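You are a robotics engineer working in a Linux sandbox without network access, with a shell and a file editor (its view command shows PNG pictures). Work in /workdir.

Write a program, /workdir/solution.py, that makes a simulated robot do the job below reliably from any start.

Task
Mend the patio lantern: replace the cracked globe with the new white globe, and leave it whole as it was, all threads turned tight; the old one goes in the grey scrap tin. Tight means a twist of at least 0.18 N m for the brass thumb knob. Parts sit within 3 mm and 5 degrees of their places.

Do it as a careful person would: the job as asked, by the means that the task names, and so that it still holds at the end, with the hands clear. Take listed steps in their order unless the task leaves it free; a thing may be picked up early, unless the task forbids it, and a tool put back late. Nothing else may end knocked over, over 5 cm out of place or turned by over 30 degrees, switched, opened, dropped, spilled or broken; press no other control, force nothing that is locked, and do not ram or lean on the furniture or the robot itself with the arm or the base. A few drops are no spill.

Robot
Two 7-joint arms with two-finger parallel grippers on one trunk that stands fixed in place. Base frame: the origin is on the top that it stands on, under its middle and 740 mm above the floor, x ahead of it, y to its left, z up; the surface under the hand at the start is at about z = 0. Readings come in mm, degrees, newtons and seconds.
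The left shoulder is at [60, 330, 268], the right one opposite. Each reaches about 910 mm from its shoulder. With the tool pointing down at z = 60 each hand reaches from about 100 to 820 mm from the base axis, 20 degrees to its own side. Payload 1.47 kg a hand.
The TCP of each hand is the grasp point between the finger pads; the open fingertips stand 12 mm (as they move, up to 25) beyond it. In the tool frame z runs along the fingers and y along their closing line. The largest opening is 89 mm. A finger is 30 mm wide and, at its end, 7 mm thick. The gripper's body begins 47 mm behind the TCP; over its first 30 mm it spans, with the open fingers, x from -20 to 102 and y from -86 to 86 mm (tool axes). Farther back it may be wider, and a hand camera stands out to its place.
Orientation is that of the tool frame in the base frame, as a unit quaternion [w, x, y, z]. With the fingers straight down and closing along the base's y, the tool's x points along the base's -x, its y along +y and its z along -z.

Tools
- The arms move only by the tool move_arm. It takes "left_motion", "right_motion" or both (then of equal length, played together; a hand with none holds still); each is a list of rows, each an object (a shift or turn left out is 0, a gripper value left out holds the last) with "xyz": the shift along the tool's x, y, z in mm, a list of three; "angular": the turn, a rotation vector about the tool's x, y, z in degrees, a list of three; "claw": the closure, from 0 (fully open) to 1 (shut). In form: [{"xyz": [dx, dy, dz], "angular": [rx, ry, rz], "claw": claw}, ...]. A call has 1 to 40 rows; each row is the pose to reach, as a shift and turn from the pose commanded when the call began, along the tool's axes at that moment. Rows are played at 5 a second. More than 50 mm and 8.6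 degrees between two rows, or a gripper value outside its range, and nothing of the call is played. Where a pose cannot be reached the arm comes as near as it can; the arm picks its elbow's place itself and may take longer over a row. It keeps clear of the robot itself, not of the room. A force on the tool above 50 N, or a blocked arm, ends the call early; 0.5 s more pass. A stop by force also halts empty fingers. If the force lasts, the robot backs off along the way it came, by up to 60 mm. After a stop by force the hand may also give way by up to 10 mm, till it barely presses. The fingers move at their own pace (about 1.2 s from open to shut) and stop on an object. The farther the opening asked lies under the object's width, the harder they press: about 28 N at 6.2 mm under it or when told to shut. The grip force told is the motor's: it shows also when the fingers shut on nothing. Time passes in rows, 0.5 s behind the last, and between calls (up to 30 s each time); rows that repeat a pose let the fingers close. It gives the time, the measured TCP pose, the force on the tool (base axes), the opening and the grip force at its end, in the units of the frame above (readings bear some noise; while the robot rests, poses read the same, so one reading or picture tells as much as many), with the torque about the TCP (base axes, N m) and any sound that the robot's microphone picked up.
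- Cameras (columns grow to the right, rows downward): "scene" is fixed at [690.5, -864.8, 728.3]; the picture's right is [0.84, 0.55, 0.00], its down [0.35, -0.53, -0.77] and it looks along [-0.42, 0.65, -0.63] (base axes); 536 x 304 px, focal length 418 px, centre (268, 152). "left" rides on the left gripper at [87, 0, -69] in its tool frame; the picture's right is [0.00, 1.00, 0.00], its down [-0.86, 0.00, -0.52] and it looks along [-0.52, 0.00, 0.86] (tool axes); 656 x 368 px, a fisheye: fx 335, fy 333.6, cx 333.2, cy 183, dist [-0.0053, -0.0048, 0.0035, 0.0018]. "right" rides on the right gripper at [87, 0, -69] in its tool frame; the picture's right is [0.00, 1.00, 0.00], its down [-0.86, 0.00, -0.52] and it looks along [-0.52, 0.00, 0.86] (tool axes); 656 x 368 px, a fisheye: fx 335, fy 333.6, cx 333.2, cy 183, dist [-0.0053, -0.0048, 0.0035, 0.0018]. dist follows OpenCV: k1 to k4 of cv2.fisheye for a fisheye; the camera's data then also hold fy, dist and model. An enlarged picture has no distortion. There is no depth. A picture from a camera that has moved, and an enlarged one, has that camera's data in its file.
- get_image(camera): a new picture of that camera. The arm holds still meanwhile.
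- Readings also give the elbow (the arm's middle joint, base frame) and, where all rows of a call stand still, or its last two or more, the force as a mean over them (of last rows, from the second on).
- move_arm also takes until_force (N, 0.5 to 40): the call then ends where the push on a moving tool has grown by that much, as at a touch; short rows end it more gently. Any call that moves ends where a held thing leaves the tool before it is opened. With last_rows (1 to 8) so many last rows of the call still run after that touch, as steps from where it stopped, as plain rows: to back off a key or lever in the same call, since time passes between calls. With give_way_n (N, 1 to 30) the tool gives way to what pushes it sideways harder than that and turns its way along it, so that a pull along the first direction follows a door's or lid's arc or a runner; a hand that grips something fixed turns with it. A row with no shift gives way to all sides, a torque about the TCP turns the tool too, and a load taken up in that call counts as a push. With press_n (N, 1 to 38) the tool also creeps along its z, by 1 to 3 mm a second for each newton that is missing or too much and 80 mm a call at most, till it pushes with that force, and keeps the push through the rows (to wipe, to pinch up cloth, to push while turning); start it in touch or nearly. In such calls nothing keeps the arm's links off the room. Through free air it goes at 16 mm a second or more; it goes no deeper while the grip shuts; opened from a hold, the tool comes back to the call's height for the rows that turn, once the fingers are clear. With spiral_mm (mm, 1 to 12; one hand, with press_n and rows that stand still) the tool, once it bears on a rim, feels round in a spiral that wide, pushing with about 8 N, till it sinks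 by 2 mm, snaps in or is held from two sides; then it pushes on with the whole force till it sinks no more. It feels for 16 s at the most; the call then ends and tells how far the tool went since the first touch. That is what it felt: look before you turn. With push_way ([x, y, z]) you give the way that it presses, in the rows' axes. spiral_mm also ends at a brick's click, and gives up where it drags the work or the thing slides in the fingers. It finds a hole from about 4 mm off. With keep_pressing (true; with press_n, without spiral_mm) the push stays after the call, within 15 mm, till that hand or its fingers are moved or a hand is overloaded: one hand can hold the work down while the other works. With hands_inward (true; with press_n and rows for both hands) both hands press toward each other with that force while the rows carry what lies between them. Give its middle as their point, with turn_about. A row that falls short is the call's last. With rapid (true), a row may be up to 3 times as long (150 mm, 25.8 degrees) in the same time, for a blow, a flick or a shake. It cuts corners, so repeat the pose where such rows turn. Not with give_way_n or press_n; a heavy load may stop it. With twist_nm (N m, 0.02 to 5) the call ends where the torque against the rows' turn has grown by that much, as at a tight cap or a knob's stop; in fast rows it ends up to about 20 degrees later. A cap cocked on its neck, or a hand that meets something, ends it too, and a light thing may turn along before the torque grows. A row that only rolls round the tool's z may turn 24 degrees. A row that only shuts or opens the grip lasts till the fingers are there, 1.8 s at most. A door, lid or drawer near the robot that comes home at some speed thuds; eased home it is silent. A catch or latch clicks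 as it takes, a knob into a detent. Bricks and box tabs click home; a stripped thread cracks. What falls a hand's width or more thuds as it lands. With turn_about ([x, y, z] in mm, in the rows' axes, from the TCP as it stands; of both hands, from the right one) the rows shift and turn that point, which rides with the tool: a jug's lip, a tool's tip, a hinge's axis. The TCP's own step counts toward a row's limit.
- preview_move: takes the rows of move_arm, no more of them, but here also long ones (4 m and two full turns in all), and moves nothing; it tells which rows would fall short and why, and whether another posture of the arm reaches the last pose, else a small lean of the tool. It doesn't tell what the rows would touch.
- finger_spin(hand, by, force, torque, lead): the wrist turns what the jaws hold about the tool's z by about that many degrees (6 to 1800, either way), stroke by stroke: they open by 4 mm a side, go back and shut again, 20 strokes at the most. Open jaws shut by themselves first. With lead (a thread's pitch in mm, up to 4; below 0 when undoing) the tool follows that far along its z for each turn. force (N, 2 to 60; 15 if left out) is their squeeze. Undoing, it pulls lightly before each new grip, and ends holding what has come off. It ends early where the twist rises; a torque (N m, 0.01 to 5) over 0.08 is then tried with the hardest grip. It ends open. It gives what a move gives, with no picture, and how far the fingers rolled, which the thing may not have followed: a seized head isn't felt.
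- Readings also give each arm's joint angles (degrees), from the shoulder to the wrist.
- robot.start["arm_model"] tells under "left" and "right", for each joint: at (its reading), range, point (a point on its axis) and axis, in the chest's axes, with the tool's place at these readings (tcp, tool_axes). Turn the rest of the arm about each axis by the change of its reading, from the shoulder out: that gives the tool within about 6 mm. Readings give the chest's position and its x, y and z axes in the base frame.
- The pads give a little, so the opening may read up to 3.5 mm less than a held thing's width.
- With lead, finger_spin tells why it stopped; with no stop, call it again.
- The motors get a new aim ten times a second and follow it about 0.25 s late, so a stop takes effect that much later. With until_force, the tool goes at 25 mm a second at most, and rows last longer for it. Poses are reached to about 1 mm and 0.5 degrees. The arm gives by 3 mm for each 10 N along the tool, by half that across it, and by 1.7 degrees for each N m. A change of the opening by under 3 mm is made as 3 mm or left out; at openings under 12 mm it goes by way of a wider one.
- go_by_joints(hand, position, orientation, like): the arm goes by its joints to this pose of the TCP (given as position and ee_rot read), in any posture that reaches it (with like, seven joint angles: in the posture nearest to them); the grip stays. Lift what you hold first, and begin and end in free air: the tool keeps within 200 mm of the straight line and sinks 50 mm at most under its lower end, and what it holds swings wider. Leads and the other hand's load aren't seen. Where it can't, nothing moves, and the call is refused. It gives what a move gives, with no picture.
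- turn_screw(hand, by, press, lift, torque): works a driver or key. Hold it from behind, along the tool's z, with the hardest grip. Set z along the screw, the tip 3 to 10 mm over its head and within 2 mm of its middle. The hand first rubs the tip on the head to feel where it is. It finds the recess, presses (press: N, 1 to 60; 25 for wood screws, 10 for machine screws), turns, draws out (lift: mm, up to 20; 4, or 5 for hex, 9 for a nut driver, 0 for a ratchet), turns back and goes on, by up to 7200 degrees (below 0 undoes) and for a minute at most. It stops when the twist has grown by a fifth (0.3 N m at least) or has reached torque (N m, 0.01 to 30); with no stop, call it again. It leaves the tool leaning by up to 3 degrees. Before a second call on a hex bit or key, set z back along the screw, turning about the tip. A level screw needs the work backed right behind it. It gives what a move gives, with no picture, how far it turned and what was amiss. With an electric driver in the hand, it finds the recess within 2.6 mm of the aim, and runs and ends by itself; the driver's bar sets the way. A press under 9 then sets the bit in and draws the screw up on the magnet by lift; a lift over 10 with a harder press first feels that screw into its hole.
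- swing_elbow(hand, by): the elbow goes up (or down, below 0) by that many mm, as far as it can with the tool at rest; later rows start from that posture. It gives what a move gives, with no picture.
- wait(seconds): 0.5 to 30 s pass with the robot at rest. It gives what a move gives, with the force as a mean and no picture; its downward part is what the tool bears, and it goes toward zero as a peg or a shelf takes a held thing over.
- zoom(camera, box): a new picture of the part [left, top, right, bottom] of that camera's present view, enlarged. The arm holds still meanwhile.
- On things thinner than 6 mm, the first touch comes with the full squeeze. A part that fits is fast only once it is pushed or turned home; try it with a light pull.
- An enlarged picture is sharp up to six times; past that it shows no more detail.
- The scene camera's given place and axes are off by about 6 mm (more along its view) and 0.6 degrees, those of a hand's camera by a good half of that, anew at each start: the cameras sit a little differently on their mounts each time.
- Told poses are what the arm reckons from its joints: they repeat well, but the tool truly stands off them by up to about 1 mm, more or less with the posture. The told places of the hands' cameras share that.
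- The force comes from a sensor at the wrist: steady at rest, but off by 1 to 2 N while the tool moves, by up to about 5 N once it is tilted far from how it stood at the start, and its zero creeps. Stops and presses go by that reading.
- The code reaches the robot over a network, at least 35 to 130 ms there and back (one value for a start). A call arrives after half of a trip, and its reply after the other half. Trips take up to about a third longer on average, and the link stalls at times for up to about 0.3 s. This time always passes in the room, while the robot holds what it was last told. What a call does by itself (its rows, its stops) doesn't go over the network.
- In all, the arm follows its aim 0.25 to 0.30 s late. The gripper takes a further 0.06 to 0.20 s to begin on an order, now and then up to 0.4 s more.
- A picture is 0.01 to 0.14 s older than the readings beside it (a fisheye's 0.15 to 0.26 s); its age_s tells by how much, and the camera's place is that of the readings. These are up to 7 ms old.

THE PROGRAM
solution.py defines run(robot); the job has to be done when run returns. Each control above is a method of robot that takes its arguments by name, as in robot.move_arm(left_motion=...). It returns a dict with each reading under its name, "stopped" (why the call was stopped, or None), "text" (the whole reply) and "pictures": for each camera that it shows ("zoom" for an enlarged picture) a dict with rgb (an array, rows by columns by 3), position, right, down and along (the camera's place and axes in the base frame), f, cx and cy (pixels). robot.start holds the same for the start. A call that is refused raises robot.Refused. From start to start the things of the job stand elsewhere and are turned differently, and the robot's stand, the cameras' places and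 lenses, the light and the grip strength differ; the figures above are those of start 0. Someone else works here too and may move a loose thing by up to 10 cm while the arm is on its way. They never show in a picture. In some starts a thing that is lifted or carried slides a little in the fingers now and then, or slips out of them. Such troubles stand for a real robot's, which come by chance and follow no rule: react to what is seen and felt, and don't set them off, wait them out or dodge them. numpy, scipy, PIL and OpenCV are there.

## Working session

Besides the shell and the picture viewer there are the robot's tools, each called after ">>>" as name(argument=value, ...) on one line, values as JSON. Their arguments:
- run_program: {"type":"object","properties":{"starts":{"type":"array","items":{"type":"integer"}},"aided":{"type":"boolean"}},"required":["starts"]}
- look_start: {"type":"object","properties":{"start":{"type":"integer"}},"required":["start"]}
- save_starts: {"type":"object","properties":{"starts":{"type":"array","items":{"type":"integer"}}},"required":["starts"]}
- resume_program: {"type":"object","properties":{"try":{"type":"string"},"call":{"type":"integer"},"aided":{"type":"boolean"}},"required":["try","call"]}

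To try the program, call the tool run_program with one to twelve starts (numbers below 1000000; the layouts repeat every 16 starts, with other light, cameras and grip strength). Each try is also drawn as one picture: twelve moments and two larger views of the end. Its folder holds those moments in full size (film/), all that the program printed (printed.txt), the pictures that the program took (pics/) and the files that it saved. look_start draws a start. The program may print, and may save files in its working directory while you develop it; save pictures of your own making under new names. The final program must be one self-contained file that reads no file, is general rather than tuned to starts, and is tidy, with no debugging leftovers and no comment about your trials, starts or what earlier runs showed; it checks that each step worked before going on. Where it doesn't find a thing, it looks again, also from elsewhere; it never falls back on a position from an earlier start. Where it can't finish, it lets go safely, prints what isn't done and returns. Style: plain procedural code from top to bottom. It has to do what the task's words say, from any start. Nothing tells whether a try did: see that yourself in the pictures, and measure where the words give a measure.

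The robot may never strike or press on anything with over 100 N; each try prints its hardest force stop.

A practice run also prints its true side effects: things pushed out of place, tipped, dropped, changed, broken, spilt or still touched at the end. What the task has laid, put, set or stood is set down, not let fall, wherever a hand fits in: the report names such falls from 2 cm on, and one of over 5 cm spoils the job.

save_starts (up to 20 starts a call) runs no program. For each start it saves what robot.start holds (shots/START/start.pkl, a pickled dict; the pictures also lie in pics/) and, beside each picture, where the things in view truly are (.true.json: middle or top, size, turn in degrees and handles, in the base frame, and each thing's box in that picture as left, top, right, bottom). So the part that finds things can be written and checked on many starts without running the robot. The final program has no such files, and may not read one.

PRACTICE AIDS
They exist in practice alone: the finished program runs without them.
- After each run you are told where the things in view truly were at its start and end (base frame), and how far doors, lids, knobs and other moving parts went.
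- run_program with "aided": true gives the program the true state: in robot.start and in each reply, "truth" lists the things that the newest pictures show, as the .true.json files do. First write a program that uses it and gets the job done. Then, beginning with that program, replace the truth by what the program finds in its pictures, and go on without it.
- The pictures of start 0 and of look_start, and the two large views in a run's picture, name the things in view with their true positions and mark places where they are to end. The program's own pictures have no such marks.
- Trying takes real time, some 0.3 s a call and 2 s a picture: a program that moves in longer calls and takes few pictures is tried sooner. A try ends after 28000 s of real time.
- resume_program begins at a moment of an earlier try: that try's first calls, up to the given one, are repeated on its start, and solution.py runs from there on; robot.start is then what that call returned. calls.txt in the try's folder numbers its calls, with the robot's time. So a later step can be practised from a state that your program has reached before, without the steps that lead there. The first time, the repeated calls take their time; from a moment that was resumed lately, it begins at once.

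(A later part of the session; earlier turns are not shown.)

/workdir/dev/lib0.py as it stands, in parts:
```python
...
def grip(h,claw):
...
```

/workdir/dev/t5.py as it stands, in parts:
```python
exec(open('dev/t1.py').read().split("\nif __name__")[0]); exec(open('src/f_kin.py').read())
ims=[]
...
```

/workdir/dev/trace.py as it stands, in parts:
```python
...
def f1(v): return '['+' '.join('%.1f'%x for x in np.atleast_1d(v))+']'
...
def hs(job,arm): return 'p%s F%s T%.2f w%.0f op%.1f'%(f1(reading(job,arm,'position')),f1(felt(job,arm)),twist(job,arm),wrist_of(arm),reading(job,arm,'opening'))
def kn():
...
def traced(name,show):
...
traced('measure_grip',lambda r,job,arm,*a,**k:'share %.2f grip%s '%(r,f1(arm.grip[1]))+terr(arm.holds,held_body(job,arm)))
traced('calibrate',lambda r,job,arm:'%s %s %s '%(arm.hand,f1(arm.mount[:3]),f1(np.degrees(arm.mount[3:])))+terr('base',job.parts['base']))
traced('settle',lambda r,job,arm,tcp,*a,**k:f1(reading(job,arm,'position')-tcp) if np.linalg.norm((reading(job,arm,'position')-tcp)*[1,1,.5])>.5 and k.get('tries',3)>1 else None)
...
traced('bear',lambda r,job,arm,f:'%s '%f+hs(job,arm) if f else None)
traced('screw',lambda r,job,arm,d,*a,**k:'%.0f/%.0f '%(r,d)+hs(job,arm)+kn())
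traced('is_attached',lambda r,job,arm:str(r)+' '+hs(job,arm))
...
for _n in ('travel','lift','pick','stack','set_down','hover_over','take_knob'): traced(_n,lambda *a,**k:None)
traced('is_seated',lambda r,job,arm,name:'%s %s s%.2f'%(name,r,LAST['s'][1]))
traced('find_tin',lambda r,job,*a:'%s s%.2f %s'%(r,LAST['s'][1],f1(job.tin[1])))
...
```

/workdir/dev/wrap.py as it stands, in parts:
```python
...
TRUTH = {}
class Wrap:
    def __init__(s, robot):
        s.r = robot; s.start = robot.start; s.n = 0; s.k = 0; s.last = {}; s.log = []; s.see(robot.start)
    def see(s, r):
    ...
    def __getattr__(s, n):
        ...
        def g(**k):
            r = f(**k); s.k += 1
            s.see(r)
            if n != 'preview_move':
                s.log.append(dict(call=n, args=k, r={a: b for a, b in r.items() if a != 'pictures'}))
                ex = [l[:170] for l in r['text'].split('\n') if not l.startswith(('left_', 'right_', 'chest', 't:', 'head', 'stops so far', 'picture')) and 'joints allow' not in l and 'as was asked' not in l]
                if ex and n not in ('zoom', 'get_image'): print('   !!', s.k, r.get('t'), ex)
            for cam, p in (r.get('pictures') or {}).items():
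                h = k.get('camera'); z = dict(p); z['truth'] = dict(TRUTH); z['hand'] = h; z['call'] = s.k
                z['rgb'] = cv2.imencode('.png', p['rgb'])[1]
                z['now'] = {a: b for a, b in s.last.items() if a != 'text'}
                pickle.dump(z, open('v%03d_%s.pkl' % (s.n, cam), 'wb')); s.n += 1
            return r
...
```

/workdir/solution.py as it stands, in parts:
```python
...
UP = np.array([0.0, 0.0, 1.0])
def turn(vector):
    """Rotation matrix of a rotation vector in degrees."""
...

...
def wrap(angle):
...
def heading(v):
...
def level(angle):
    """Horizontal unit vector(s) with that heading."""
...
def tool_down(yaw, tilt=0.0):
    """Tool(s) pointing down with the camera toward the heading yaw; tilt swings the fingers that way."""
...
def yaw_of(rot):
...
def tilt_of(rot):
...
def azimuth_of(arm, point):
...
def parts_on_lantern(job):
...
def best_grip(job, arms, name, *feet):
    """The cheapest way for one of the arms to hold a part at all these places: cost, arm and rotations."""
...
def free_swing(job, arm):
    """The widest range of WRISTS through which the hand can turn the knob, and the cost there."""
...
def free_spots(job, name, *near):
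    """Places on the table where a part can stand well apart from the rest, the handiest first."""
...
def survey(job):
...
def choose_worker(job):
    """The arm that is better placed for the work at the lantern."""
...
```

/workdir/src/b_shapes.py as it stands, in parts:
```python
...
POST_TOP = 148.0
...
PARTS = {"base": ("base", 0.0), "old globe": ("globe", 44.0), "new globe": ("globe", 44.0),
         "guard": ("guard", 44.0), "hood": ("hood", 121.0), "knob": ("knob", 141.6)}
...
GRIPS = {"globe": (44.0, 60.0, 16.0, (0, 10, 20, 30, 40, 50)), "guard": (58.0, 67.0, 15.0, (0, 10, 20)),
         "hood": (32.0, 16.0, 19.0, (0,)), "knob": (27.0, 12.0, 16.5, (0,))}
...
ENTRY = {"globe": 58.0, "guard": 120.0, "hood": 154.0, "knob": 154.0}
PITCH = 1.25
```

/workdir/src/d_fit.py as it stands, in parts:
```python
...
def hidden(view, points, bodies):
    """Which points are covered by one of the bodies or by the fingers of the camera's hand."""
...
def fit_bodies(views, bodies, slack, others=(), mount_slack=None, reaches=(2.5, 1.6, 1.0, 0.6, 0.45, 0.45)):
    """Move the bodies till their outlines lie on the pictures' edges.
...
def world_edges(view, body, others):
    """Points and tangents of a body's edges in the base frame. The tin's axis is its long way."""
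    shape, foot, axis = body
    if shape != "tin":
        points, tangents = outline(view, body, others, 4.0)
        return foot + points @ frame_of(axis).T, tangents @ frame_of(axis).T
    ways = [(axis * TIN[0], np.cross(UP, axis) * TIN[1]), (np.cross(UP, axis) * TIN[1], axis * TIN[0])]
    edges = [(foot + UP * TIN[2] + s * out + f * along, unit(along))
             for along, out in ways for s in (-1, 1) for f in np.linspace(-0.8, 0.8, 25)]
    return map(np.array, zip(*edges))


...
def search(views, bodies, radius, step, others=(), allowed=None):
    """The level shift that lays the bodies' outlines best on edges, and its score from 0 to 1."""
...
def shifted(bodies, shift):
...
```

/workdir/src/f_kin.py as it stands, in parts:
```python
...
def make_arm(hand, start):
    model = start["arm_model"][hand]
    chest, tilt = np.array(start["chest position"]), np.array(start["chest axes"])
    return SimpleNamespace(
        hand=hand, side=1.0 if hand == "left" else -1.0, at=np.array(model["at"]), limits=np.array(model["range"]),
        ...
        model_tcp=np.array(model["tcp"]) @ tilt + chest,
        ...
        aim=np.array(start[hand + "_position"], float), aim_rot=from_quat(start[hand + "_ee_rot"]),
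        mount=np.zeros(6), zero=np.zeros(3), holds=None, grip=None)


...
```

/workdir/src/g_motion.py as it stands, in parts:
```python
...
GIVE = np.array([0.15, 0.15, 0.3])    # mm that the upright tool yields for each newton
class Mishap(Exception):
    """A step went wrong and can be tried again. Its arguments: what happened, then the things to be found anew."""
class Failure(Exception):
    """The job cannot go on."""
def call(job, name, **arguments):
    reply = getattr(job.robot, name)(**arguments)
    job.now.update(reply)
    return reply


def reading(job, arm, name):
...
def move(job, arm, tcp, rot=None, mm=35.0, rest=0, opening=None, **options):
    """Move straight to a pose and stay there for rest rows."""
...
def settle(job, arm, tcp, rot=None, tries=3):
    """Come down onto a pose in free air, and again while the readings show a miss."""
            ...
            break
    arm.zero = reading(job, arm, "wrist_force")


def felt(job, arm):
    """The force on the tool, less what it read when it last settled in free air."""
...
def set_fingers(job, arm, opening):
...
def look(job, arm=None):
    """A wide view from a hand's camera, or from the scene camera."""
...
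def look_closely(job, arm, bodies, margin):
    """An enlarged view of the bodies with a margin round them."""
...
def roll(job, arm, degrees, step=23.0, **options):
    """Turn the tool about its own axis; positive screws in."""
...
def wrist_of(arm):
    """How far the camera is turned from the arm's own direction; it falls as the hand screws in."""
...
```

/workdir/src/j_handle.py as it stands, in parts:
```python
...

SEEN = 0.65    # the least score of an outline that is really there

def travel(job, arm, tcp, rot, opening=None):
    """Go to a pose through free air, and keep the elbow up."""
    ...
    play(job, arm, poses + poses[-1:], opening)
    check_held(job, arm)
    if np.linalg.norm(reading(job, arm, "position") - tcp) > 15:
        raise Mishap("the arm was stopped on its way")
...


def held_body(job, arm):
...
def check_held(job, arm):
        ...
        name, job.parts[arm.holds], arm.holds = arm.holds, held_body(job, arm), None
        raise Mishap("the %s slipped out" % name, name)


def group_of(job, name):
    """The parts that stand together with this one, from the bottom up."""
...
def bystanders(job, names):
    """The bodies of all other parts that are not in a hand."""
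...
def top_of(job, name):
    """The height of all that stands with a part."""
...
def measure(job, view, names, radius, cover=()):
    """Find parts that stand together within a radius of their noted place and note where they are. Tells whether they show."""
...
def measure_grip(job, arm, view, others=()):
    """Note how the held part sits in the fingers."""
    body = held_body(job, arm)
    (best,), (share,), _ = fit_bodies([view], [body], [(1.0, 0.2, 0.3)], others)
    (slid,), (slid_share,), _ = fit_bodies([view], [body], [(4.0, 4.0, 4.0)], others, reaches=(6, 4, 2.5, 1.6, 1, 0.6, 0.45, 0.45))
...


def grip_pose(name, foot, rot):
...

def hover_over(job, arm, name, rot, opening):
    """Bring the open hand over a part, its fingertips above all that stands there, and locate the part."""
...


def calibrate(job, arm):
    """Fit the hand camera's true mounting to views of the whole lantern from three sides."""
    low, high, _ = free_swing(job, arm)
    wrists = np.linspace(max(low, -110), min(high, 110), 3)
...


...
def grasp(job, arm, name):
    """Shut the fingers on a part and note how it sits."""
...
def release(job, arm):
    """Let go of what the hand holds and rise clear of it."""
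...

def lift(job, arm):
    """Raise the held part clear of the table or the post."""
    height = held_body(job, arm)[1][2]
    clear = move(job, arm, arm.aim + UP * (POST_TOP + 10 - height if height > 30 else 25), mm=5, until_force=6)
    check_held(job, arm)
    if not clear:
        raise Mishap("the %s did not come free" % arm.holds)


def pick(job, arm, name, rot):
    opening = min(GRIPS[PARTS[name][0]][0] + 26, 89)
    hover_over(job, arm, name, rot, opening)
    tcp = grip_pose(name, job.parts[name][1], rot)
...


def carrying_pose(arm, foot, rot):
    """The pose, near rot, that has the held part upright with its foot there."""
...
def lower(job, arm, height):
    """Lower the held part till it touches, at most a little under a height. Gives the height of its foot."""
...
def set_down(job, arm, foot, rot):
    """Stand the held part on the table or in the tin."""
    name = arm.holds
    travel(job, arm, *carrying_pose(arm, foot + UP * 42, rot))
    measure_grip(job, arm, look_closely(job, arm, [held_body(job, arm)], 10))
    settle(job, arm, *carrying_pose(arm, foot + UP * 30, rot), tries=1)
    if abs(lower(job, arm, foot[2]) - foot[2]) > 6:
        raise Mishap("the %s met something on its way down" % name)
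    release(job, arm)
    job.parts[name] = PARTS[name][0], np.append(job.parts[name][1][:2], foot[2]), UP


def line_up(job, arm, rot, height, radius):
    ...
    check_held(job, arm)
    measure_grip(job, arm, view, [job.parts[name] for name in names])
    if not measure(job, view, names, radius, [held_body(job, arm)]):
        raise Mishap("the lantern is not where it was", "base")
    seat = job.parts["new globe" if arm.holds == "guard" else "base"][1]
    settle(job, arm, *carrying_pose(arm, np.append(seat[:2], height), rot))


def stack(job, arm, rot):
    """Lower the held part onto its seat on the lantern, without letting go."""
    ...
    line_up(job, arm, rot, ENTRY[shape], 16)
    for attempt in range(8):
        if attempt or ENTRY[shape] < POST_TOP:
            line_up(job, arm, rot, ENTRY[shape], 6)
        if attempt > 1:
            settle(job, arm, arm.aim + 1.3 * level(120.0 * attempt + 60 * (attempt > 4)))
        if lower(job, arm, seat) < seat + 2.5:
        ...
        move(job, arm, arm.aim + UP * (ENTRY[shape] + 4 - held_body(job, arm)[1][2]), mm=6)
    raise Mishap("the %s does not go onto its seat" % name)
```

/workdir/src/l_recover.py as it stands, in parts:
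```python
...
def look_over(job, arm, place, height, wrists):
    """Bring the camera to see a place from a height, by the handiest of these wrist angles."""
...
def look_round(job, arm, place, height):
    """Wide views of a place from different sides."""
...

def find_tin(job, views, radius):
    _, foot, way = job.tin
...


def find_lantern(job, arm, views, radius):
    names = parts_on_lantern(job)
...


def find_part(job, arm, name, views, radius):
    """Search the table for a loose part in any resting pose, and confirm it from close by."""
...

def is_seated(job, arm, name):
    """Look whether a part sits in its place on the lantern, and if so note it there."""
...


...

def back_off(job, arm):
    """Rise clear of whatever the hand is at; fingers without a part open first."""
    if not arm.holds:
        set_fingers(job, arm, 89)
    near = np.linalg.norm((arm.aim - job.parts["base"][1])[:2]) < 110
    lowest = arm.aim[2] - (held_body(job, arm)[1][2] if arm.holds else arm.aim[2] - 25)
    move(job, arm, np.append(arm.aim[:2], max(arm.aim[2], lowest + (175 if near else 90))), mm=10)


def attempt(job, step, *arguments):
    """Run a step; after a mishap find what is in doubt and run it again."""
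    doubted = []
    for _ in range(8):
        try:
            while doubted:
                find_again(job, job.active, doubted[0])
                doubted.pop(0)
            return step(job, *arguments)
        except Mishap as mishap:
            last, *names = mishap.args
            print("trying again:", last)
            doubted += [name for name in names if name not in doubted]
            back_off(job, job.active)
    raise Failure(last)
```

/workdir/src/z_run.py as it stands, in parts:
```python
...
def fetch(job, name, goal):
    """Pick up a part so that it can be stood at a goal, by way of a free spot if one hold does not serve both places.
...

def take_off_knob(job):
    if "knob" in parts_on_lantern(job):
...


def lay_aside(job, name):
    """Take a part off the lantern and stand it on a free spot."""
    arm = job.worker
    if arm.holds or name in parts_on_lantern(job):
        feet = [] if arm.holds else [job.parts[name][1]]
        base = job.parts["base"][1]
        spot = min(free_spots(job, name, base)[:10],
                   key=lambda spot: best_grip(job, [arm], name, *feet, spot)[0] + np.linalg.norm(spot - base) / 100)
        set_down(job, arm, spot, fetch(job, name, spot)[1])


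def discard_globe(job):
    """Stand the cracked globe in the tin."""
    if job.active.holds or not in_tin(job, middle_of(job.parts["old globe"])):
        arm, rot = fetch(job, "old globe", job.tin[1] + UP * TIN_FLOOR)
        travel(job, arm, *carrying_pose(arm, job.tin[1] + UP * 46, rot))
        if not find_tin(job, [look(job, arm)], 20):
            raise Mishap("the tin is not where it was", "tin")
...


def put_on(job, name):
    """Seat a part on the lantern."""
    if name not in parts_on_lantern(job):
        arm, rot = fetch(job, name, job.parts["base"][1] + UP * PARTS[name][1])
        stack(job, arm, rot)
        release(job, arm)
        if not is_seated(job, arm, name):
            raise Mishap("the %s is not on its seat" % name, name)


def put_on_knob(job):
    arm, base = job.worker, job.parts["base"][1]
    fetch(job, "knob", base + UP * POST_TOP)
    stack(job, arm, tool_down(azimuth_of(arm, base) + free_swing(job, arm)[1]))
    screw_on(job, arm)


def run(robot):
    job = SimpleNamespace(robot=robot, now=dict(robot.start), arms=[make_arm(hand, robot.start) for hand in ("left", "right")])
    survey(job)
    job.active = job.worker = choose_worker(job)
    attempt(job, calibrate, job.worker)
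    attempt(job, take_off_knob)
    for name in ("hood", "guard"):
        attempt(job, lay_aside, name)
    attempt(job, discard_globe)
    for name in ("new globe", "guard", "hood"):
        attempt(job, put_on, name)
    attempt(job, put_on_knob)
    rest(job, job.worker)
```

```bash
cd /workdir; cat > dev/ed.py <<'E'
def sub(f,a,b):
    f='/workdir/'+f; s=open(f).read(); assert a in s,(f,a); open(f,'w').write(s.replace(a,b))
def cut(f,a,b,new):
    f='/workdir/'+f; s=open(f).read(); i=s.index(a); j=s.index(b,i) if b else len(s); open(f,'w').write(s[:i]+new+s[j:])
E
cat > src/k_knob.py <<'E'

# ---------------------------------------------------------------- the thread
# The hand bears down while it turns the knob, so that friction keeps the lantern from turning along.
# job.risen is how many mm the knob stands over its seat, or None while it is off the post.

TIGHT = 0.18


def twist(job, arm):
    """The torque that resists screwing in."""
    return float(reading(job, arm, "wrist_torque")[2] - arm.zero_twist)


def bear(job, arm, force):
    """Press down with a force and yield to any push from the side."""
    for _ in range(6):
        excess = felt(job, arm) - UP * force
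        if abs(excess[2]) < 1.5 + 0.1 * force and np.linalg.norm(excess[:2]) < 1.5 + 0.1 * force:
            return
        move(job, arm, arm.aim + GIVE * np.clip(excess, -12, 12), rest=1)


def screw(job, arm, degrees, step, torque=None):
    """Turn the held knob, inward if positive. Tells whether the torque ended the turn."""
    before = wrist_of(arm)
    roll(job, arm, degrees, step, **({"twist_nm": torque} if torque else {}))
    job.risen = float(np.clip(job.risen - PITCH * (before - wrist_of(arm)) / 360, 0.0, THREAD))
    return "torque" in (job.now["stopped"] or "")


def take_knob(job, arm, wrist, deeper=0.0):
    """Take a new, well centred hold of the knob on the post, with the hand at that wrist angle."""
    if arm.holds:
        arm.holds = None
        set_fingers(job, arm, 50)
    foot = np.append(job.parts["base"][1][:2], PARTS["knob"][1] + job.risen)
    job.parts["knob"] = "knob", foot, UP
    over = grip_pose("knob", foot, tool_down(0.0)) + UP * 14
    if np.linalg.norm((over - arm.aim)[:2]) > 8 or abs(tilt_of(arm.aim_rot)) > 4:
        hover_over(job, arm, "knob", tool_down(azimuth_of(arm, foot) + wrist), 50.0)
    else:
        move(job, arm, over, tool_down(yaw_of(arm.aim_rot)), opening=50)
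        roll(job, arm, wrist_of(arm) - wrist)
        locate(job, arm, "knob", 8)
    rot = tool_down(azimuth_of(arm, foot) + wrist)
    settle(job, arm, grip_pose("knob", job.parts["knob"][1], rot) - UP * deeper, rot)
    grasp(job, arm, "knob")


def is_attached(job, arm):
    """Pull lightly at the held knob. One that is free is left a little above the post."""
    eased = arm.aim + GIVE * felt(job, arm)
    move(job, arm, eased + UP * 2.2, mm=2, rest=2)
    if felt(job, arm)[2] > -2.5 and move(job, arm, eased + UP * 9, mm=1.5, until_force=3) and felt(job, arm)[2] > -2.5:
        job.risen = None
        return False
    move(job, arm, eased, mm=3)
    return True


def wrench(job, arm, wrist, degrees):
    """Turn the knob with the fingertips pressed on the hood, which leaves the grip all its friction for turning."""
    take_knob(job, arm, wrist, deeper=1.5)
    bear(job, arm, 30)
    for _ in range(round(abs(degrees) / 24)):
        screw(job, arm, np.sign(degrees) * 24, 2.0)
        bear(job, arm, 30)
    bear(job, arm, 0)


def unscrew(job, arm):
    """Undo the knob and end with it in the hand."""
    low, high, _ = free_swing(job, arm)
    stuck = job.risen < 0.5
    for _ in range(int(4000 / (high - low))):
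        if stuck:
            wrench(job, arm, low, -48)
        take_knob(job, arm, low)
        bear(job, arm, 6)
        stuck = screw(job, arm, low - high, 15.0, 0.14) and job.risen < 1.5
        if not is_attached(job, arm):
            return
    raise Failure("the knob does not come off")


def tighten(job, arm, wrist, torque):
    """Turn the knob with the fingertips clear of the hood. Tells whether it resisted with that torque."""
    take_knob(job, arm, wrist, deeper=-1.5)
    bear(job, arm, 12)
    tight = screw(job, arm, 36, 1.5, float(np.clip(torque - twist(job, arm), 0.1, 0.35)))
    bear(job, arm, 0)
    return tight


def screw_on(job, arm):
    """Run the knob down the post and tighten it."""
    low, high, _ = free_swing(job, arm)
    torques = [TIGHT + 0.05, TIGHT + 0.04, TIGHT + 0.02, TIGHT + 0.01]
    for _ in range(int(4000 / (high - low))):
        if not arm.holds or wrist_of(arm) < high - 20:
            take_knob(job, arm, high)
        bear(job, arm, 9)
        snug = screw(job, arm, wrist_of(arm) - low, 12.0, 0.1)
        if not is_attached(job, arm):
            raise Mishap("the knob did not catch the thread")
        if snug and job.risen < 2:
            if len(torques) < 3 or EXTRA:
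                wrench(job, arm, high, 24)
            if tighten(job, arm, high, torques.pop(0)):
                return release(job, arm)
            if not torques:
                break
    raise Failure("the knob does not get tight")
E
python3 - <<'E'
exec(open('/workdir/dev/ed.py').read())
sub('src/b_shapes.py','PITCH = 1.25\n','PITCH = 1.25\nTHREAD = 6.0    # mm that the knob rises before it comes off\n')
sub('src/g_motion.py','''    arm.zero = reading(job, arm, "wrist_force")''','''    arm.zero, arm.zero_twist = reading(job, arm, "wrist_force"), reading(job, arm, "wrist_torque")[2]''')
sub('src/f_kin.py','zero=np.zeros(3), ','zero=np.zeros(3), zero_twist=0.0, ')
sub('src/g_motion.py','''    reply = getattr(job.robot, name)(**arguments)
''','''    try:
        reply = getattr(job.robot, name)(**arguments)
    except job.robot.Refused as refusal:
        raise Mishap("%s was refused: %s" % (name, refusal))
''')
sub('dev/wrap.py','s.r = robot;','s.r = robot; s.Refused = robot.Refused;')
sub('src/d_fit.py','''    return map(np.array, zip(*edges))
''','''    points, tangents = map(np.array, zip(*edges))
    keep = ~hidden(view, points, others)
    return points[keep], tangents[keep]
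''')
f='src/j_handle.py'
sub(f,'SEEN = 0.65','SEEN = 0.62')
cut(f,'def hover_over','def calibrate','''def locate(job, arm, name, radius):
    """Take a close look at a part and all that stands with it."""
    names = group_of(job, name)
    if not measure(job, look_closely(job, arm, [job.parts[other] for other in names], radius), names, radius):
        raise Mishap("the %s is not where it was" % names[0], names[0])


def hover_over(job, arm, name, rot, opening):
    """Bring the open hand over a part, its fingertips above all that stands there, and locate the part."""
    for _ in range(3):
        foot = job.parts[name][1]
        travel(job, arm, np.append(grip_pose(name, foot, rot)[:2], top_of(job, name) + 40), rot, opening)
        locate(job, arm, name, 16)
        if np.linalg.norm(job.parts[name][1] - foot) < 8:
            return


''')
cut(f,'def lift','def pick','''def lift(job, arm):
    """Raise the held part clear of the table or the post; one that sticks is let back."""
    name, start, height = arm.holds, arm.aim, held_body(job, arm)[1][2]
    clear = move(job, arm, start + UP * (POST_TOP + 10 - height if height > 30 else 25), mm=5, until_force=6)
    check_held(job, arm)
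    if not clear:
        lower(job, arm, height)
        release(job, arm)
        raise Mishap("the %s did not come free" % name, name)


''')
sub(f,'''    name = arm.holds
    travel(job, arm, *carrying_pose(arm, foot + UP * 42, rot))
''','''    name = arm.holds
    above = carrying_pose(arm, foot + UP * 42, rot)
    if np.linalg.norm(above[0] - arm.aim) > 25:
        travel(job, arm, *above)
''')
sub(f,'''    job.parts[name] = PARTS[name][0], np.append(job.parts[name][1][:2], foot[2]), UP
''','''    job.parts[name] = PARTS[name][0], np.append(job.parts[name][1][:2], foot[2]), UP
    locate(job, arm, name, 8)
''')
sub(f,'''    """Note how the held part sits in the fingers."""
''','''    """Note how the held part sits in the fingers."""
    check_held(job, arm)
''')
sub(f,'''    check_held(job, arm)
    measure_grip(job, arm, view, [job''','''    measure_grip(job, arm, view, [job''')
sub(f,'''    seat = job.parts["new globe" if''','''    if arm.holds == "knob" and np.linalg.norm(arm.grip[1] - [0, 0, sum(GRIPS["knob"][1:3])]) > 2:
        raise Mishap("the knob has slid in the fingers", "grip")
    seat = job.parts["new globe" if''')
sub(f,'for attempt in range(8):\n        if attempt or','for attempt in range(5):\n        if attempt or')
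sub(f,'level(120.0 * attempt + 60 * (attempt > 4))','level(120.0 * attempt)')
sub(f,'raise Mishap("the %s does not go onto its seat" % name)','raise Mishap("the %s does not go onto its seat" % name, "grip")')
sub(f,'raise Mishap("the %s met something on its way down" % name)','raise Mishap("the %s met something on its way down" % name)')
sub(f,'''        raise Mishap("the %s slipped out" % name, name)''','''        raise Mishap("the %s slipped out" % name, name)''')
f='src/l_recover.py'
cut(f,'def find_tin','def find_lantern','''def find_tin(job, views, radius, least, cover=()):
    _, foot, way = job.tin
    tins = [("tin", foot, level(heading(way) + angle)) for angle in (range(-90, 90, 6) if radius > 30 else (-4, 0, 4))]
    (shift, score), tin = max(((search(views, [tin], radius, 3.0, cover), tin) for tin in tins), key=lambda found: found[0][1])
    if score > least:
        job.tin = shifted([tin], shift)[0]
    return score > least


''')
cut(f,'def is_seated','def back_off','''def is_seated(job, name):
    return name in parts_on_lantern(job) and abs(job.parts[name][1][2] - PARTS[name][1]) < 0.1


def find_on_lantern(job, arm, name):
    """Look for a part on its seat, or caught higher up on the post, and note it there. Tells whether it shows."""
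    shape, seat = PARTS[name]
    below = [other for other in parts_on_lantern(job) if other != name]
    base = job.parts["base"][1]
    view = look_closely(job, arm, [(shape, base + UP * max(seat, POST_TOP - 30), UP), *(job.parts[other] for other in below)], 8)
    others = bystanders(job, [name])
    for heights, radius in (([seat], 3), (np.arange(seat, POST_TOP + 3, 3.0), 10)):
        bodies = [(shape, base + UP * z, UP) for z in heights]
        (shift, score), body = max(((search([view], [b], radius, 1.0, others), b) for b in bodies), key=lambda found: found[0][1])
        if score > SEEN:
            ((_, foot, axis),), _, _ = fit_bodies([view], shifted([body], shift), [(1.0, 2.0, 2.0)], others)
            seated = abs(foot[2] - seat) < 2.5 and axis[2] > np.cos(np.radians(4))
            job.parts[name] = shape, np.append(foot[:2], seat if seated else max(foot[2], seat + 2.5)), UP
            if name == "knob":
                job.risen = job.parts[name][1][2] - seat
            if not measure(job, view, [*below, name], 4):
                raise Mishap("the lantern is not where it was", "base")
            return True
    return False


def find_again(job, arm, name):
    """Find the tin, the lantern or a part, from farther up if need be."""
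    if name not in ("tin", "base") and np.linalg.norm((job.parts[name][1] - job.parts["base"][1])[:2]) < 30:
        look_over(job, arm, job.parts["base"][1] + UP * 100, 200, (0, -45, 45))
        if find_on_lantern(job, arm, name):
            return
    if name == "knob":
        job.risen = None
    for height, radius in ((260, 130), (380, 300)):
        views = look_round(job, arm, (job.tin if name == "tin" else job.parts[name])[1] * [1, 1, 0], height)
        if name == "tin" and find_tin(job, views, radius, 0.55) or name == "base" and find_lantern(job, arm, views, radius):
            return
        if name not in ("tin", "base") and find_part(job, arm, name, views, radius):
            return
    raise Failure("could not find the %s again" % name)


def put_down(job, arm):
    """Stand what the hand holds on the handiest free spot."""
    name, here = arm.holds, arm.aim * [1, 1, 0]
    choices = [(*best_grip(job, [arm], name, spot), spot) for spot in free_spots(job, name, here)[:10]]
    _, _, (rot,), spot = min(choices, key=lambda choice: choice[0] + np.linalg.norm(choice[3] - here) / 100)
    set_down(job, arm, spot, rot)


''')
cut(f,'def back_off',None,'''def back_off(job, arm):
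    """Rise clear of whatever the hand is at. It opens first, unless it has a loose part."""
    if arm.holds == "knob" and job.risen is not None:
        arm.holds = None
    if not arm.holds:
        set_fingers(job, arm, 89)
    lowest = held_body(job, arm)[1][2] if arm.holds else arm.aim[2] - 15
    clear = 170 if np.linalg.norm((arm.aim - job.parts["base"][1])[:2]) < 110 else 45 if arm.holds else 100
    move(job, arm, arm.aim + UP * max(clear - lowest, 0), mm=8, rest=1)


def attempt(job, step, *arguments):
    """Run a step; after a mishap clear up what is in doubt and run it again."""
    doubts = []
    for _ in range(10):
        try:
            while doubts:
                if doubts[0] != "grip":
                    find_again(job, job.active, doubts[0])
                elif job.active.holds:
                    put_down(job, job.active)
                doubts.pop(0)
            return step(job, *arguments)
        except Mishap as mishap:
            last, *names = mishap.args
            print("trying again:", last)
            doubts = list(dict.fromkeys(names + doubts))
            back_off(job, job.active)
    raise Failure(last)
''')
f='src/z_run.py'
cut(f,'def take_off_knob','def discard_globe','''def lay_aside(job, name):
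    """Take a part off the lantern and stand it on a free spot."""
    arm, base = job.worker, job.parts["base"][1]
    if name == "knob" and job.risen is not None:
        unscrew(job, arm)
    elif name in parts_on_lantern(job):
        foot = job.parts[name][1]
        fetch(job, name, min(free_spots(job, name, base)[:10],
                             key=lambda spot: best_grip(job, [arm], name, foot, spot)[0] + np.linalg.norm(spot - base) / 100))
    if arm.holds:
        put_down(job, arm)


''')
sub(f,'find_tin(job, [look(job, arm)], 20)','find_tin(job, [look(job, arm)], 20, 0.7, [held_body(job, arm)])')
cut(f,'def put_on(',None,'''def put_on(job, name):
    """Seat a part on the lantern."""
    if not is_seated(job, name):
        arm, rot = fetch(job, name, job.parts["base"][1] + UP * PARTS[name][1])
        stack(job, arm, rot)
        release(job, arm)
        if not find_on_lantern(job, arm, name) or not is_seated(job, name):
            raise Mishap("the %s is not on its seat" % name, name)


def put_on_knob(job):
    arm = job.worker
    if job.risen is None:
        fetch(job, "knob", job.parts["base"][1] + UP * POST_TOP)
        stack(job, arm, tool_down(azimuth_of(arm, job.parts["base"][1]) + free_swing(job, arm)[1]))
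        job.risen = THREAD
    screw_on(job, arm)
    if not find_on_lantern(job, arm, "knob") or not is_seated(job, "knob"):
        unscrew(job, arm)
        raise Mishap("the knob jammed before it was down", "grip")


def stop_safely(job):
    """Stand down whatever is in the hand and leave the lantern alone."""
    for step in (back_off, put_down, back_off, rest):
        try:
            if step is not put_down or job.active.holds:
                step(job, job.active)
        except (Mishap, Failure) as trouble:
            print("while letting go:", trouble.args[0])


def run(robot):
    job = SimpleNamespace(robot=robot, now=dict(robot.start), active=None, risen=0.0,
                          arms=[make_arm(hand, robot.start) for hand in ("left", "right")])
    steps = [("locate the lantern", calibrate), ("unscrew the knob", lay_aside, "knob"),
             ("take off the hood", lay_aside, "hood"), ("take off the guard", lay_aside, "guard"),
             ("put the cracked globe in the tin", discard_globe), ("put on the new globe", put_on, "new globe"),
             ("put on the guard", put_on, "guard"), ("put on the hood", put_on, "hood"), ("tighten the knob", put_on_knob)]
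    try:
        survey(job)
        job.active = job.worker = choose_worker(job)
        while steps:
            attempt(job, *steps[0][1:])
            steps.pop(0)
        print("done: the lantern is whole with its new globe, and the cracked one is in the tin")
    except (Mishap, Failure) as trouble:
        print("stopped: %s. Not done: %s" % (trouble.args[0], "; ".join(step[0] for step in steps)))
    if job.active:
        stop_safely(job)
''')
sub('src/j_handle.py','''def calibrate(job, arm):
    """Fit the hand camera's true mounting to views of the whole lantern from three sides."""
''','''def calibrate(job):
    """Fit the true mounting of the worker's camera to views of the whole lantern from three sides."""
    arm = job.worker
''')
t='dev/trace.py'
sub(t,"traced('calibrate',lambda r,job,arm:'%s %s %s '%(arm.hand,f1(arm.mount[:3]),f1(np.degrees(arm.mount[3:])))","traced('calibrate',lambda r,job:'%s %s %s '%(job.worker.hand,f1(job.worker.mount[:3]),f1(np.degrees(job.worker.mount[3:])))")
sub(t,"traced('screw',lambda r,job,arm,d,*a,**k:'%.0f/%.0f '%(r,d)+hs(job,arm)+kn())","traced('screw',lambda r,job,arm,d,*a,**k:'%s/%.0f %s r%.1f '%(r,d,a[1:],job.risen)+hs(job,arm)+kn())")
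sub(t,"traced('is_seated',lambda r,job,arm,name:'%s %s s%.2f'%(name,r,LAST['s'][1]))","traced('find_on_lantern',lambda r,job,arm,name:'%s %s z%.1f'%(name,r,job.parts[name][1][2]))\ntraced('tighten',lambda r,job,arm,w,t:'%s %.2f'%(r,t)+kn())")
sub('dev/wrap.py',"and 'as was asked' not in l]","and 'as was asked' not in l and 'torque grew' not in l and n != 'swing_elbow']")
E
cat > dev/x_post.py <<'E'

EXTRA = False
_run0 = run
_ss = stop_safely
def stop_safely(job):
    arm = job.worker
    if job.risen is not None and is_seated(job, 'knob'):
        take_knob(job, arm, -60, deeper=-1.5); bear(job, arm, 12); out = []
        for k in range(16):
            roll(job, arm, -3, 1.5); out.append('%.2f/%d' % (-twist(job, arm), wrap(TRUTH['brass thumb knob']['yaw'] - TRUTH['lantern base']['yaw'])))
        print('LOOSEN extra', EXTRA, ' '.join(out)); bear(job, arm, 0); release(job, arm)
    _ss(job)
def run(robot):
    global EXTRA
    EXTRA = int(abs(robot.start['left_position'][0]) * 10) % 2 == 1
    _run0(robot)
E
dev/build.sh dev/trace.py dev/x_post.py dev/wrap.py; python3 -m pyflakes solution.py 2>/dev/null | head
```

```text
1608 solution.py
```

>>> run_program(starts=[1,2,4,5,6,8,9,11,12,13,14,15], aided=true)

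```text
start 1: the program ran to its end; ended at 615 s after 409 calls; force stops 0; side effects: none; picture: runs/021_start1/film.png
truly, at the start (base frame, mm): lantern base middle [686.0, -191.0, 74.0], turned -82.0 degrees; new white globe middle [798.0, 72.0, 35.0], turned 34.0 degrees; wire guard middle [686.0, -191.0, 82.0], turned -82.0 degrees; lantern hood middle [686.0, -191.0, 131.0], turned -82.0 degrees; brass thumb knob middle [686.0, -191.0, 151.0], turned -82.0 degrees; cracked globe middle [686.0, -191.0, 79.0], turned -82.0 degrees; lantern scrap top [300.0, 20.0, 4.0], turned 0.0 degrees; grey scrap tin middle [300.0, 20.0, 15.0], turned 0.0 degrees
truly, at the end (base frame, mm): lantern base middle [683.0, -191.0, 74.0], turned -79.0 degrees; new white globe middle [682.0, -191.0, 79.0], turned 20.0 degrees; wire guard middle [682.0, -190.0, 82.0], turned -83.0 degrees; lantern hood middle [683.0, -191.0, 131.0], turned -60.0 degrees; brass thumb knob middle [683.0, -191.0, 151.0], turned 27.0 degrees; cracked globe middle [299.0, 20.0, 39.0], turned -40.0 degrees; lantern scrap top [300.0, 20.0, 4.0], turned 0.0 degrees

start 2: the program ran to its end; ended at 588 s after 386 calls; force stops 0; side effects: none; picture: runs/021_start2/film.png
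truly, at the start (base frame, mm): lantern base middle [473.0, 282.0, 74.0], turned 80.0 degrees; new white globe middle [546.0, 124.0, 35.0], turned -10.0 degrees; wire guard middle [473.0, 282.0, 82.0], turned 80.0 degrees; lantern hood middle [473.0, 282.0, 131.0], turned 80.0 degrees; brass thumb knob middle [473.0, 282.0, 151.0], turned 80.0 degrees; cracked globe middle [473.0, 282.0, 79.0], turned 80.0 degrees; lantern scrap top [800.0, -20.0, 4.0], turned 180.0 degrees; lantern leaflet middle [654.0, -266.0, 133.0], turned -179.0 degrees
truly, at the end (base frame, mm): lantern base middle [465.0, 286.0, 74.0], turned 84.0 degrees; new white globe middle [466.0, 285.0, 79.0], turned 11.0 degrees; wire guard middle [466.0, 285.0, 82.0], turned 83.0 degrees; lantern hood middle [466.0, 286.0, 131.0], turned 123.0 degrees; brass thumb knob middle [465.0, 286.0, 151.0], turned -173.0 degrees; cracked globe middle [799.0, -17.0, 39.0], turned 61.0 degrees; lantern scrap top [800.0, -20.0, 4.0], turned 180.0 degrees

start 4: the program ran to its end; ended at 575 s after 385 calls; force stops 0; side effects: none; picture: runs/021_start4/film.png
truly, at the start (base frame, mm): lantern base middle [555.0, -119.0, 74.0], turned -107.0 degrees; new white globe middle [662.0, -231.0, 35.0], turned 7.0 degrees; wire guard middle [555.0, -119.0, 82.0], turned -107.0 degrees; lantern hood middle [555.0, -119.0, 131.0], turned -107.0 degrees; brass thumb knob middle [555.0, -119.0, 151.0], turned -107.0 degrees; cracked globe middle [555.0, -119.0, 79.0], turned -107.0 degrees; lantern scrap top [200.0, 20.0, 4.0], turned 0.0 degrees; lantern leaflet middle [360.0, 325.0, 133.0], turned 12.0 degrees
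truly, at the end (base frame, mm): lantern base middle [543.0, -120.0, 74.0], turned -100.0 degrees; new white globe middle [544.0, -119.0, 79.0], turned 28.0 degrees; wire guard middle [544.0, -119.0, 82.0], turned -101.0 degrees; lantern hood middle [543.0, -119.0, 131.0], turned -73.0 degrees; brass thumb knob middle [543.0, -120.0, 151.0], turned 21.0 degrees; cracked globe middle [198.0, 21.0, 39.0], turned -65.0 degrees; lantern scrap top [200.0, 20.0, 4.0], turned 0.0 degrees

start 5: the program ran to its end; ended at 562 s after 380 calls; force stops 0; side effects: none; picture: runs/021_start5/film.png
truly, at the start (base frame, mm): lantern base middle [314.0, -326.0, 74.0], turned 177.0 degrees; new white globe middle [375.0, -169.0, 35.0], turned -166.0 degrees; wire guard middle [314.0, -326.0, 82.0], turned 177.0 degrees; lantern hood middle [314.0, -326.0, 131.0], turned 177.0 degrees; brass thumb knob middle [314.0, -326.0, 151.0], turned 177.0 degrees; cracked globe middle [314.0, -326.0, 79.0], turned 177.0 degrees; lantern scrap top [370.0, 250.0, 4.0], turned -90.0 degrees; lantern leaflet middle [589.0, -54.0, 133.0], turned -96.0 degrees; grey scrap tin middle [370.0, 250.0, 15.0], turned -90.0 degrees
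truly, at the end (base frame, mm): lantern base middle [303.0, -326.0, 74.0], turned -174.0 degrees; new white globe middle [303.0, -325.0, 79.0], turned 130.0 degrees; wire guard middle [304.0, -325.0, 82.0], turned -144.0 degrees; lantern hood middle [303.0, -326.0, 131.0], turned -152.0 degrees; brass thumb knob middle [303.0, -326.0, 151.0], turned -75.0 degrees; cracked globe middle [370.0, 250.0, 39.0], turned -121.0 degrees; lantern scrap top [370.0, 250.0, 4.0], turned -90.0 degrees

start 6: the program ran to its end; ended at 628 s after 434 calls; force stops 0; side effects: none; picture: runs/021_start6/film.png
truly, at the start (base frame, mm): lantern base middle [386.0, 208.0, 74.0], turned 66.0 degrees; new white globe middle [432.0, 96.0, 35.0], turned -92.0 degrees; wire guard middle [386.0, 208.0, 82.0], turned 66.0 degrees; lantern hood middle [386.0, 208.0, 131.0], turned 66.0 degrees; brass thumb knob middle [386.0, 208.0, 151.0], turned 66.0 degrees; cracked globe middle [386.0, 208.0, 79.0], turned 66.0 degrees; lantern scrap top [800.0, -20.0, 4.0], turned 180.0 degrees
truly, at the end (base frame, mm): lantern base middle [380.0, 210.0, 74.0], turned 73.0 degrees; new white globe middle [381.0, 210.0, 79.0], turned -62.0 degrees; wire guard middle [381.0, 209.0, 82.0], turned 73.0 degrees; lantern hood middle [380.0, 210.0, 131.0], turned 93.0 degrees; brass thumb knob middle [380.0, 210.0, 151.0], turned 128.0 degrees; cracked globe middle [801.0, -22.0, 39.0], turned 107.0 degrees; lantern scrap top [800.0, -20.0, 4.0], turned 180.0 degrees

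start 8: the program ran to its end; ended at 760 s after 339 calls; force stops 0; side effects: none; picture: runs/021_start8/film.png
truly, at the start (base frame, mm): lantern base middle [164.0, -194.0, 74.0], turned -131.0 degrees; new white globe middle [345.0, -194.0, 35.0], turned 4.0 degrees; wire guard middle [164.0, -194.0, 82.0], turned -131.0 degrees; lantern hood middle [164.0, -194.0, 131.0], turned -131.0 degrees; brass thumb knob middle [164.0, -194.0, 151.0], turned -131.0 degrees; cracked globe middle [164.0, -194.0, 79.0], turned -131.0 degrees; lantern scrap top [370.0, 150.0, 4.0], turned -90.0 degrees; lantern leaflet middle [649.0, -43.0, 133.0], turned -85.0 degrees; grey scrap tin middle [370.0, 150.0, 15.0], turned -90.0 degrees
truly, at the end (base frame, mm): lantern base middle [164.0, -194.0, 74.0], turned -129.0 degrees; new white globe middle [164.0, -195.0, 79.0], turned -46.0 degrees; wire guard middle [383.0, -51.0, 29.0], turned -57.0 degrees; lantern hood middle [128.0, -61.0, 11.0], turned -176.0 degrees; brass thumb knob middle [223.0, -83.0, 10.0], turned -51.0 degrees; cracked globe middle [373.0, 147.0, 39.0], turned -8.0 degrees; lantern scrap top [370.0, 150.0, 4.0], turned -90.0 degrees

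start 9: the program ran to its end; ended at 609 s after 407 calls; force stops 0; side effects: none; picture: runs/021_start9/film.png
truly, at the start (base frame, mm): lantern base middle [568.0, -305.0, 74.0], turned -63.0 degrees; new white globe middle [726.0, -52.0, 35.0], turned 1.0 degrees; wire guard middle [568.0, -305.0, 82.0], turned -63.0 degrees; lantern hood middle [568.0, -305.0, 131.0], turned -63.0 degrees; brass thumb knob middle [568.0, -305.0, 151.0], turned -63.0 degrees; cracked globe middle [568.0, -305.0, 79.0], turned -63.0 degrees; lantern scrap top [300.0, 20.0, 4.0], turned 0.0 degrees; grey scrap tin middle [300.0, 20.0, 15.0], turned 0.0 degrees
truly, at the end (base frame, mm): lantern base middle [564.0, -307.0, 74.0], turned -44.0 degrees; new white globe middle [564.0, -307.0, 79.0], turned -2.0 degrees; wire guard middle [565.0, -307.0, 82.0], turned -48.0 degrees; lantern hood middle [564.0, -306.0, 131.0], turned -15.0 degrees; brass thumb knob middle [564.0, -307.0, 151.0], turned 13.0 degrees; cracked globe middle [300.0, 24.0, 39.0], turned -8.0 degrees; lantern scrap top [300.0, 20.0, 4.0], turned 0.0 degrees

start 11: the program ran to its end; ended at 648 s after 363 calls; force stops 0; side effects: none; picture: runs/021_start11/film.png
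truly, at the start (base frame, mm): lantern base middle [237.0, 108.0, 74.0], turned 48.0 degrees; new white globe middle [519.0, -103.0, 35.0], turned -68.0 degrees; wire guard middle [237.0, 108.0, 82.0], turned 48.0 degrees; lantern hood middle [237.0, 108.0, 131.0], turned 48.0 degrees; brass thumb knob middle [237.0, 108.0, 151.0], turned 48.0 degrees; cracked globe middle [237.0, 108.0, 79.0], turned 48.0 degrees; lantern scrap top [800.0, -20.0, 4.0], turned 180.0 degrees
truly, at the end (base frame, mm): lantern base middle [238.0, 100.0, 74.0], turned 52.0 degrees; new white globe middle [238.0, 99.0, 79.0], turned -27.0 degrees; wire guard middle [238.0, 100.0, 82.0], turned 52.0 degrees; lantern hood middle [238.0, 99.0, 131.0], turned 86.0 degrees; brass thumb knob middle [259.0, 169.0, 10.0], turned -124.0 degrees; cracked globe middle [800.0, -18.0, 39.0], turned 8.0 degrees; lantern scrap top [800.0, -20.0, 4.0], turned 180.0 degrees; lantern leaflet middle [638.0, -365.0, 133.0], turned 179.0 degrees

start 12: the program ran to its end; ended at 598 s after 396 calls; force stops 0; side effects: none; picture: runs/021_start12/film.png
truly, at the start (base frame, mm): lantern base middle [283.0, -207.0, 74.0], turned -145.0 degrees; new white globe middle [39.0, 97.0, 35.0], turned -170.0 degrees; wire guard middle [283.0, -207.0, 82.0], turned -145.0 degrees; lantern hood middle [283.0, -207.0, 131.0], turned -145.0 degrees; brass thumb knob middle [283.0, -207.0, 151.0], turned -145.0 degrees; cracked globe middle [283.0, -207.0, 79.0], turned -145.0 degrees; lantern scrap top [370.0, 350.0, 4.0], turned -90.0 degrees; lantern leaflet middle [585.0, 64.0, 133.0], turned -94.0 degrees
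truly, at the end (base frame, mm): lantern base middle [272.0, -211.0, 74.0], turned -137.0 degrees; new white globe middle [272.0, -211.0, 79.0], turned 71.0 degrees; wire guard middle [273.0, -210.0, 82.0], turned -137.0 degrees; lantern hood middle [273.0, -211.0, 131.0], turned -123.0 degrees; brass thumb knob middle [272.0, -211.0, 151.0], turned -103.0 degrees; cracked globe middle [369.0, 351.0, 39.0], turned 178.0 degrees; lantern scrap top [370.0, 350.0, 4.0], turned -90.0 degrees

start 13: the program ran to its end; ended at 619 s after 356 calls; force stops 0; side effects: none; picture: runs/021_start13/film.png
truly, at the start (base frame, mm): lantern base middle [166.0, -141.0, 74.0], turned 141.0 degrees; new white globe middle [34.0, -210.0, 35.0], turned 62.0 degrees; wire guard middle [166.0, -141.0, 82.0], turned 141.0 degrees; lantern hood middle [166.0, -141.0, 131.0], turned 141.0 degrees; brass thumb knob middle [166.0, -141.0, 151.0], turned 141.0 degrees; cracked globe middle [166.0, -141.0, 79.0], turned 141.0 degrees; lantern scrap top [370.0, 150.0, 4.0], turned -90.0 degrees; lantern leaflet middle [665.0, 34.0, 133.0], turned -101.0 degrees; grey scrap tin middle [370.0, 150.0, 15.0], turned -90.0 degrees
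truly, at the end (base frame, mm): lantern base middle [167.0, -143.0, 74.0], turned 140.0 degrees; new white globe middle [167.0, -143.0, 79.0], turned 78.0 degrees; wire guard middle [168.0, -142.0, 82.0], turned 139.0 degrees; lantern hood middle [252.0, -119.0, 21.0], turned 157.0 degrees; brass thumb knob middle [272.0, -84.0, 10.0], turned -149.0 degrees; cracked globe middle [372.0, 149.0, 39.0], turned 136.0 degrees; lantern scrap top [370.0, 150.0, 4.0], turned -90.0 degrees

start 14: the program ran to its end; ended at 647 s after 426 calls; force stops 0; side effects: none; picture: runs/021_start14/film.png
truly, at the start (base frame, mm): lantern base middle [536.0, 217.0, 74.0], turned 82.0 degrees; new white globe middle [402.0, -103.0, 35.0], turned -41.0 degrees; wire guard middle [536.0, 217.0, 82.0], turned 82.0 degrees; lantern hood middle [536.0, 217.0, 131.0], turned 82.0 degrees; brass thumb knob middle [536.0, 217.0, 151.0], turned 82.0 degrees; cracked globe middle [536.0, 217.0, 79.0], turned 82.0 degrees; lantern scrap top [800.0, -20.0, 4.0], turned 180.0 degrees; lantern leaflet middle [680.0, -275.0, 133.0], turned -171.0 degrees
truly, at the end (base frame, mm): lantern base middle [525.0, 223.0, 74.0], turned 88.0 degrees; new white globe middle [525.0, 224.0, 79.0], turned 5.0 degrees; wire guard middle [525.0, 224.0, 82.0], turned 93.0 degrees; lantern hood middle [526.0, 223.0, 131.0], turned 114.0 degrees; brass thumb knob middle [525.0, 223.0, 151.0], turned -152.0 degrees; cracked globe middle [798.0, -23.0, 39.0], turned 77.0 degrees; lantern scrap top [800.0, -20.0, 4.0], turned -180.0 degrees

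start 15: the program ran to its end; ended at 707 s after 404 calls; force stops 0; side effects: none; picture: runs/021_start15/film.png
truly, at the start (base frame, mm): lantern base middle [737.0, -170.0, 74.0], turned -124.0 degrees; new white globe middle [615.0, -108.0, 35.0], turned 54.0 degrees; wire guard middle [737.0, -170.0, 82.0], turned -124.0 degrees; lantern hood middle [737.0, -170.0, 131.0], turned -124.0 degrees; brass thumb knob middle [737.0, -170.0, 151.0], turned -124.0 degrees; cracked globe middle [737.0, -170.0, 79.0], turned -124.0 degrees; lantern scrap top [300.0, 20.0, 4.0], turned 0.0 degrees; lantern leaflet middle [530.0, 279.0, 133.0], turned -20.0 degrees; grey scrap tin middle [300.0, 20.0, 15.0], turned 0.0 degrees
truly, at the end (base frame, mm): lantern base middle [738.0, -172.0, 74.0], turned -117.0 degrees; new white globe middle [739.0, -172.0, 79.0], turned 50.0 degrees; wire guard middle [739.0, -172.0, 82.0], turned -117.0 degrees; lantern hood middle [739.0, -172.0, 131.0], turned -101.0 degrees; brass thumb knob middle [721.0, -59.0, 13.0], turned 71.0 degrees; cracked globe middle [300.0, 22.0, 39.0], turned -75.0 degrees; lantern scrap top [300.0, 20.0, 4.0], turned 0.0 degrees; lantern leaflet middle [530.0, 279.0, 133.0], turned -20.0 degrees; grey scrap tin middle [300.0, 20.0, 15.0], turned 0.0 degrees
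```

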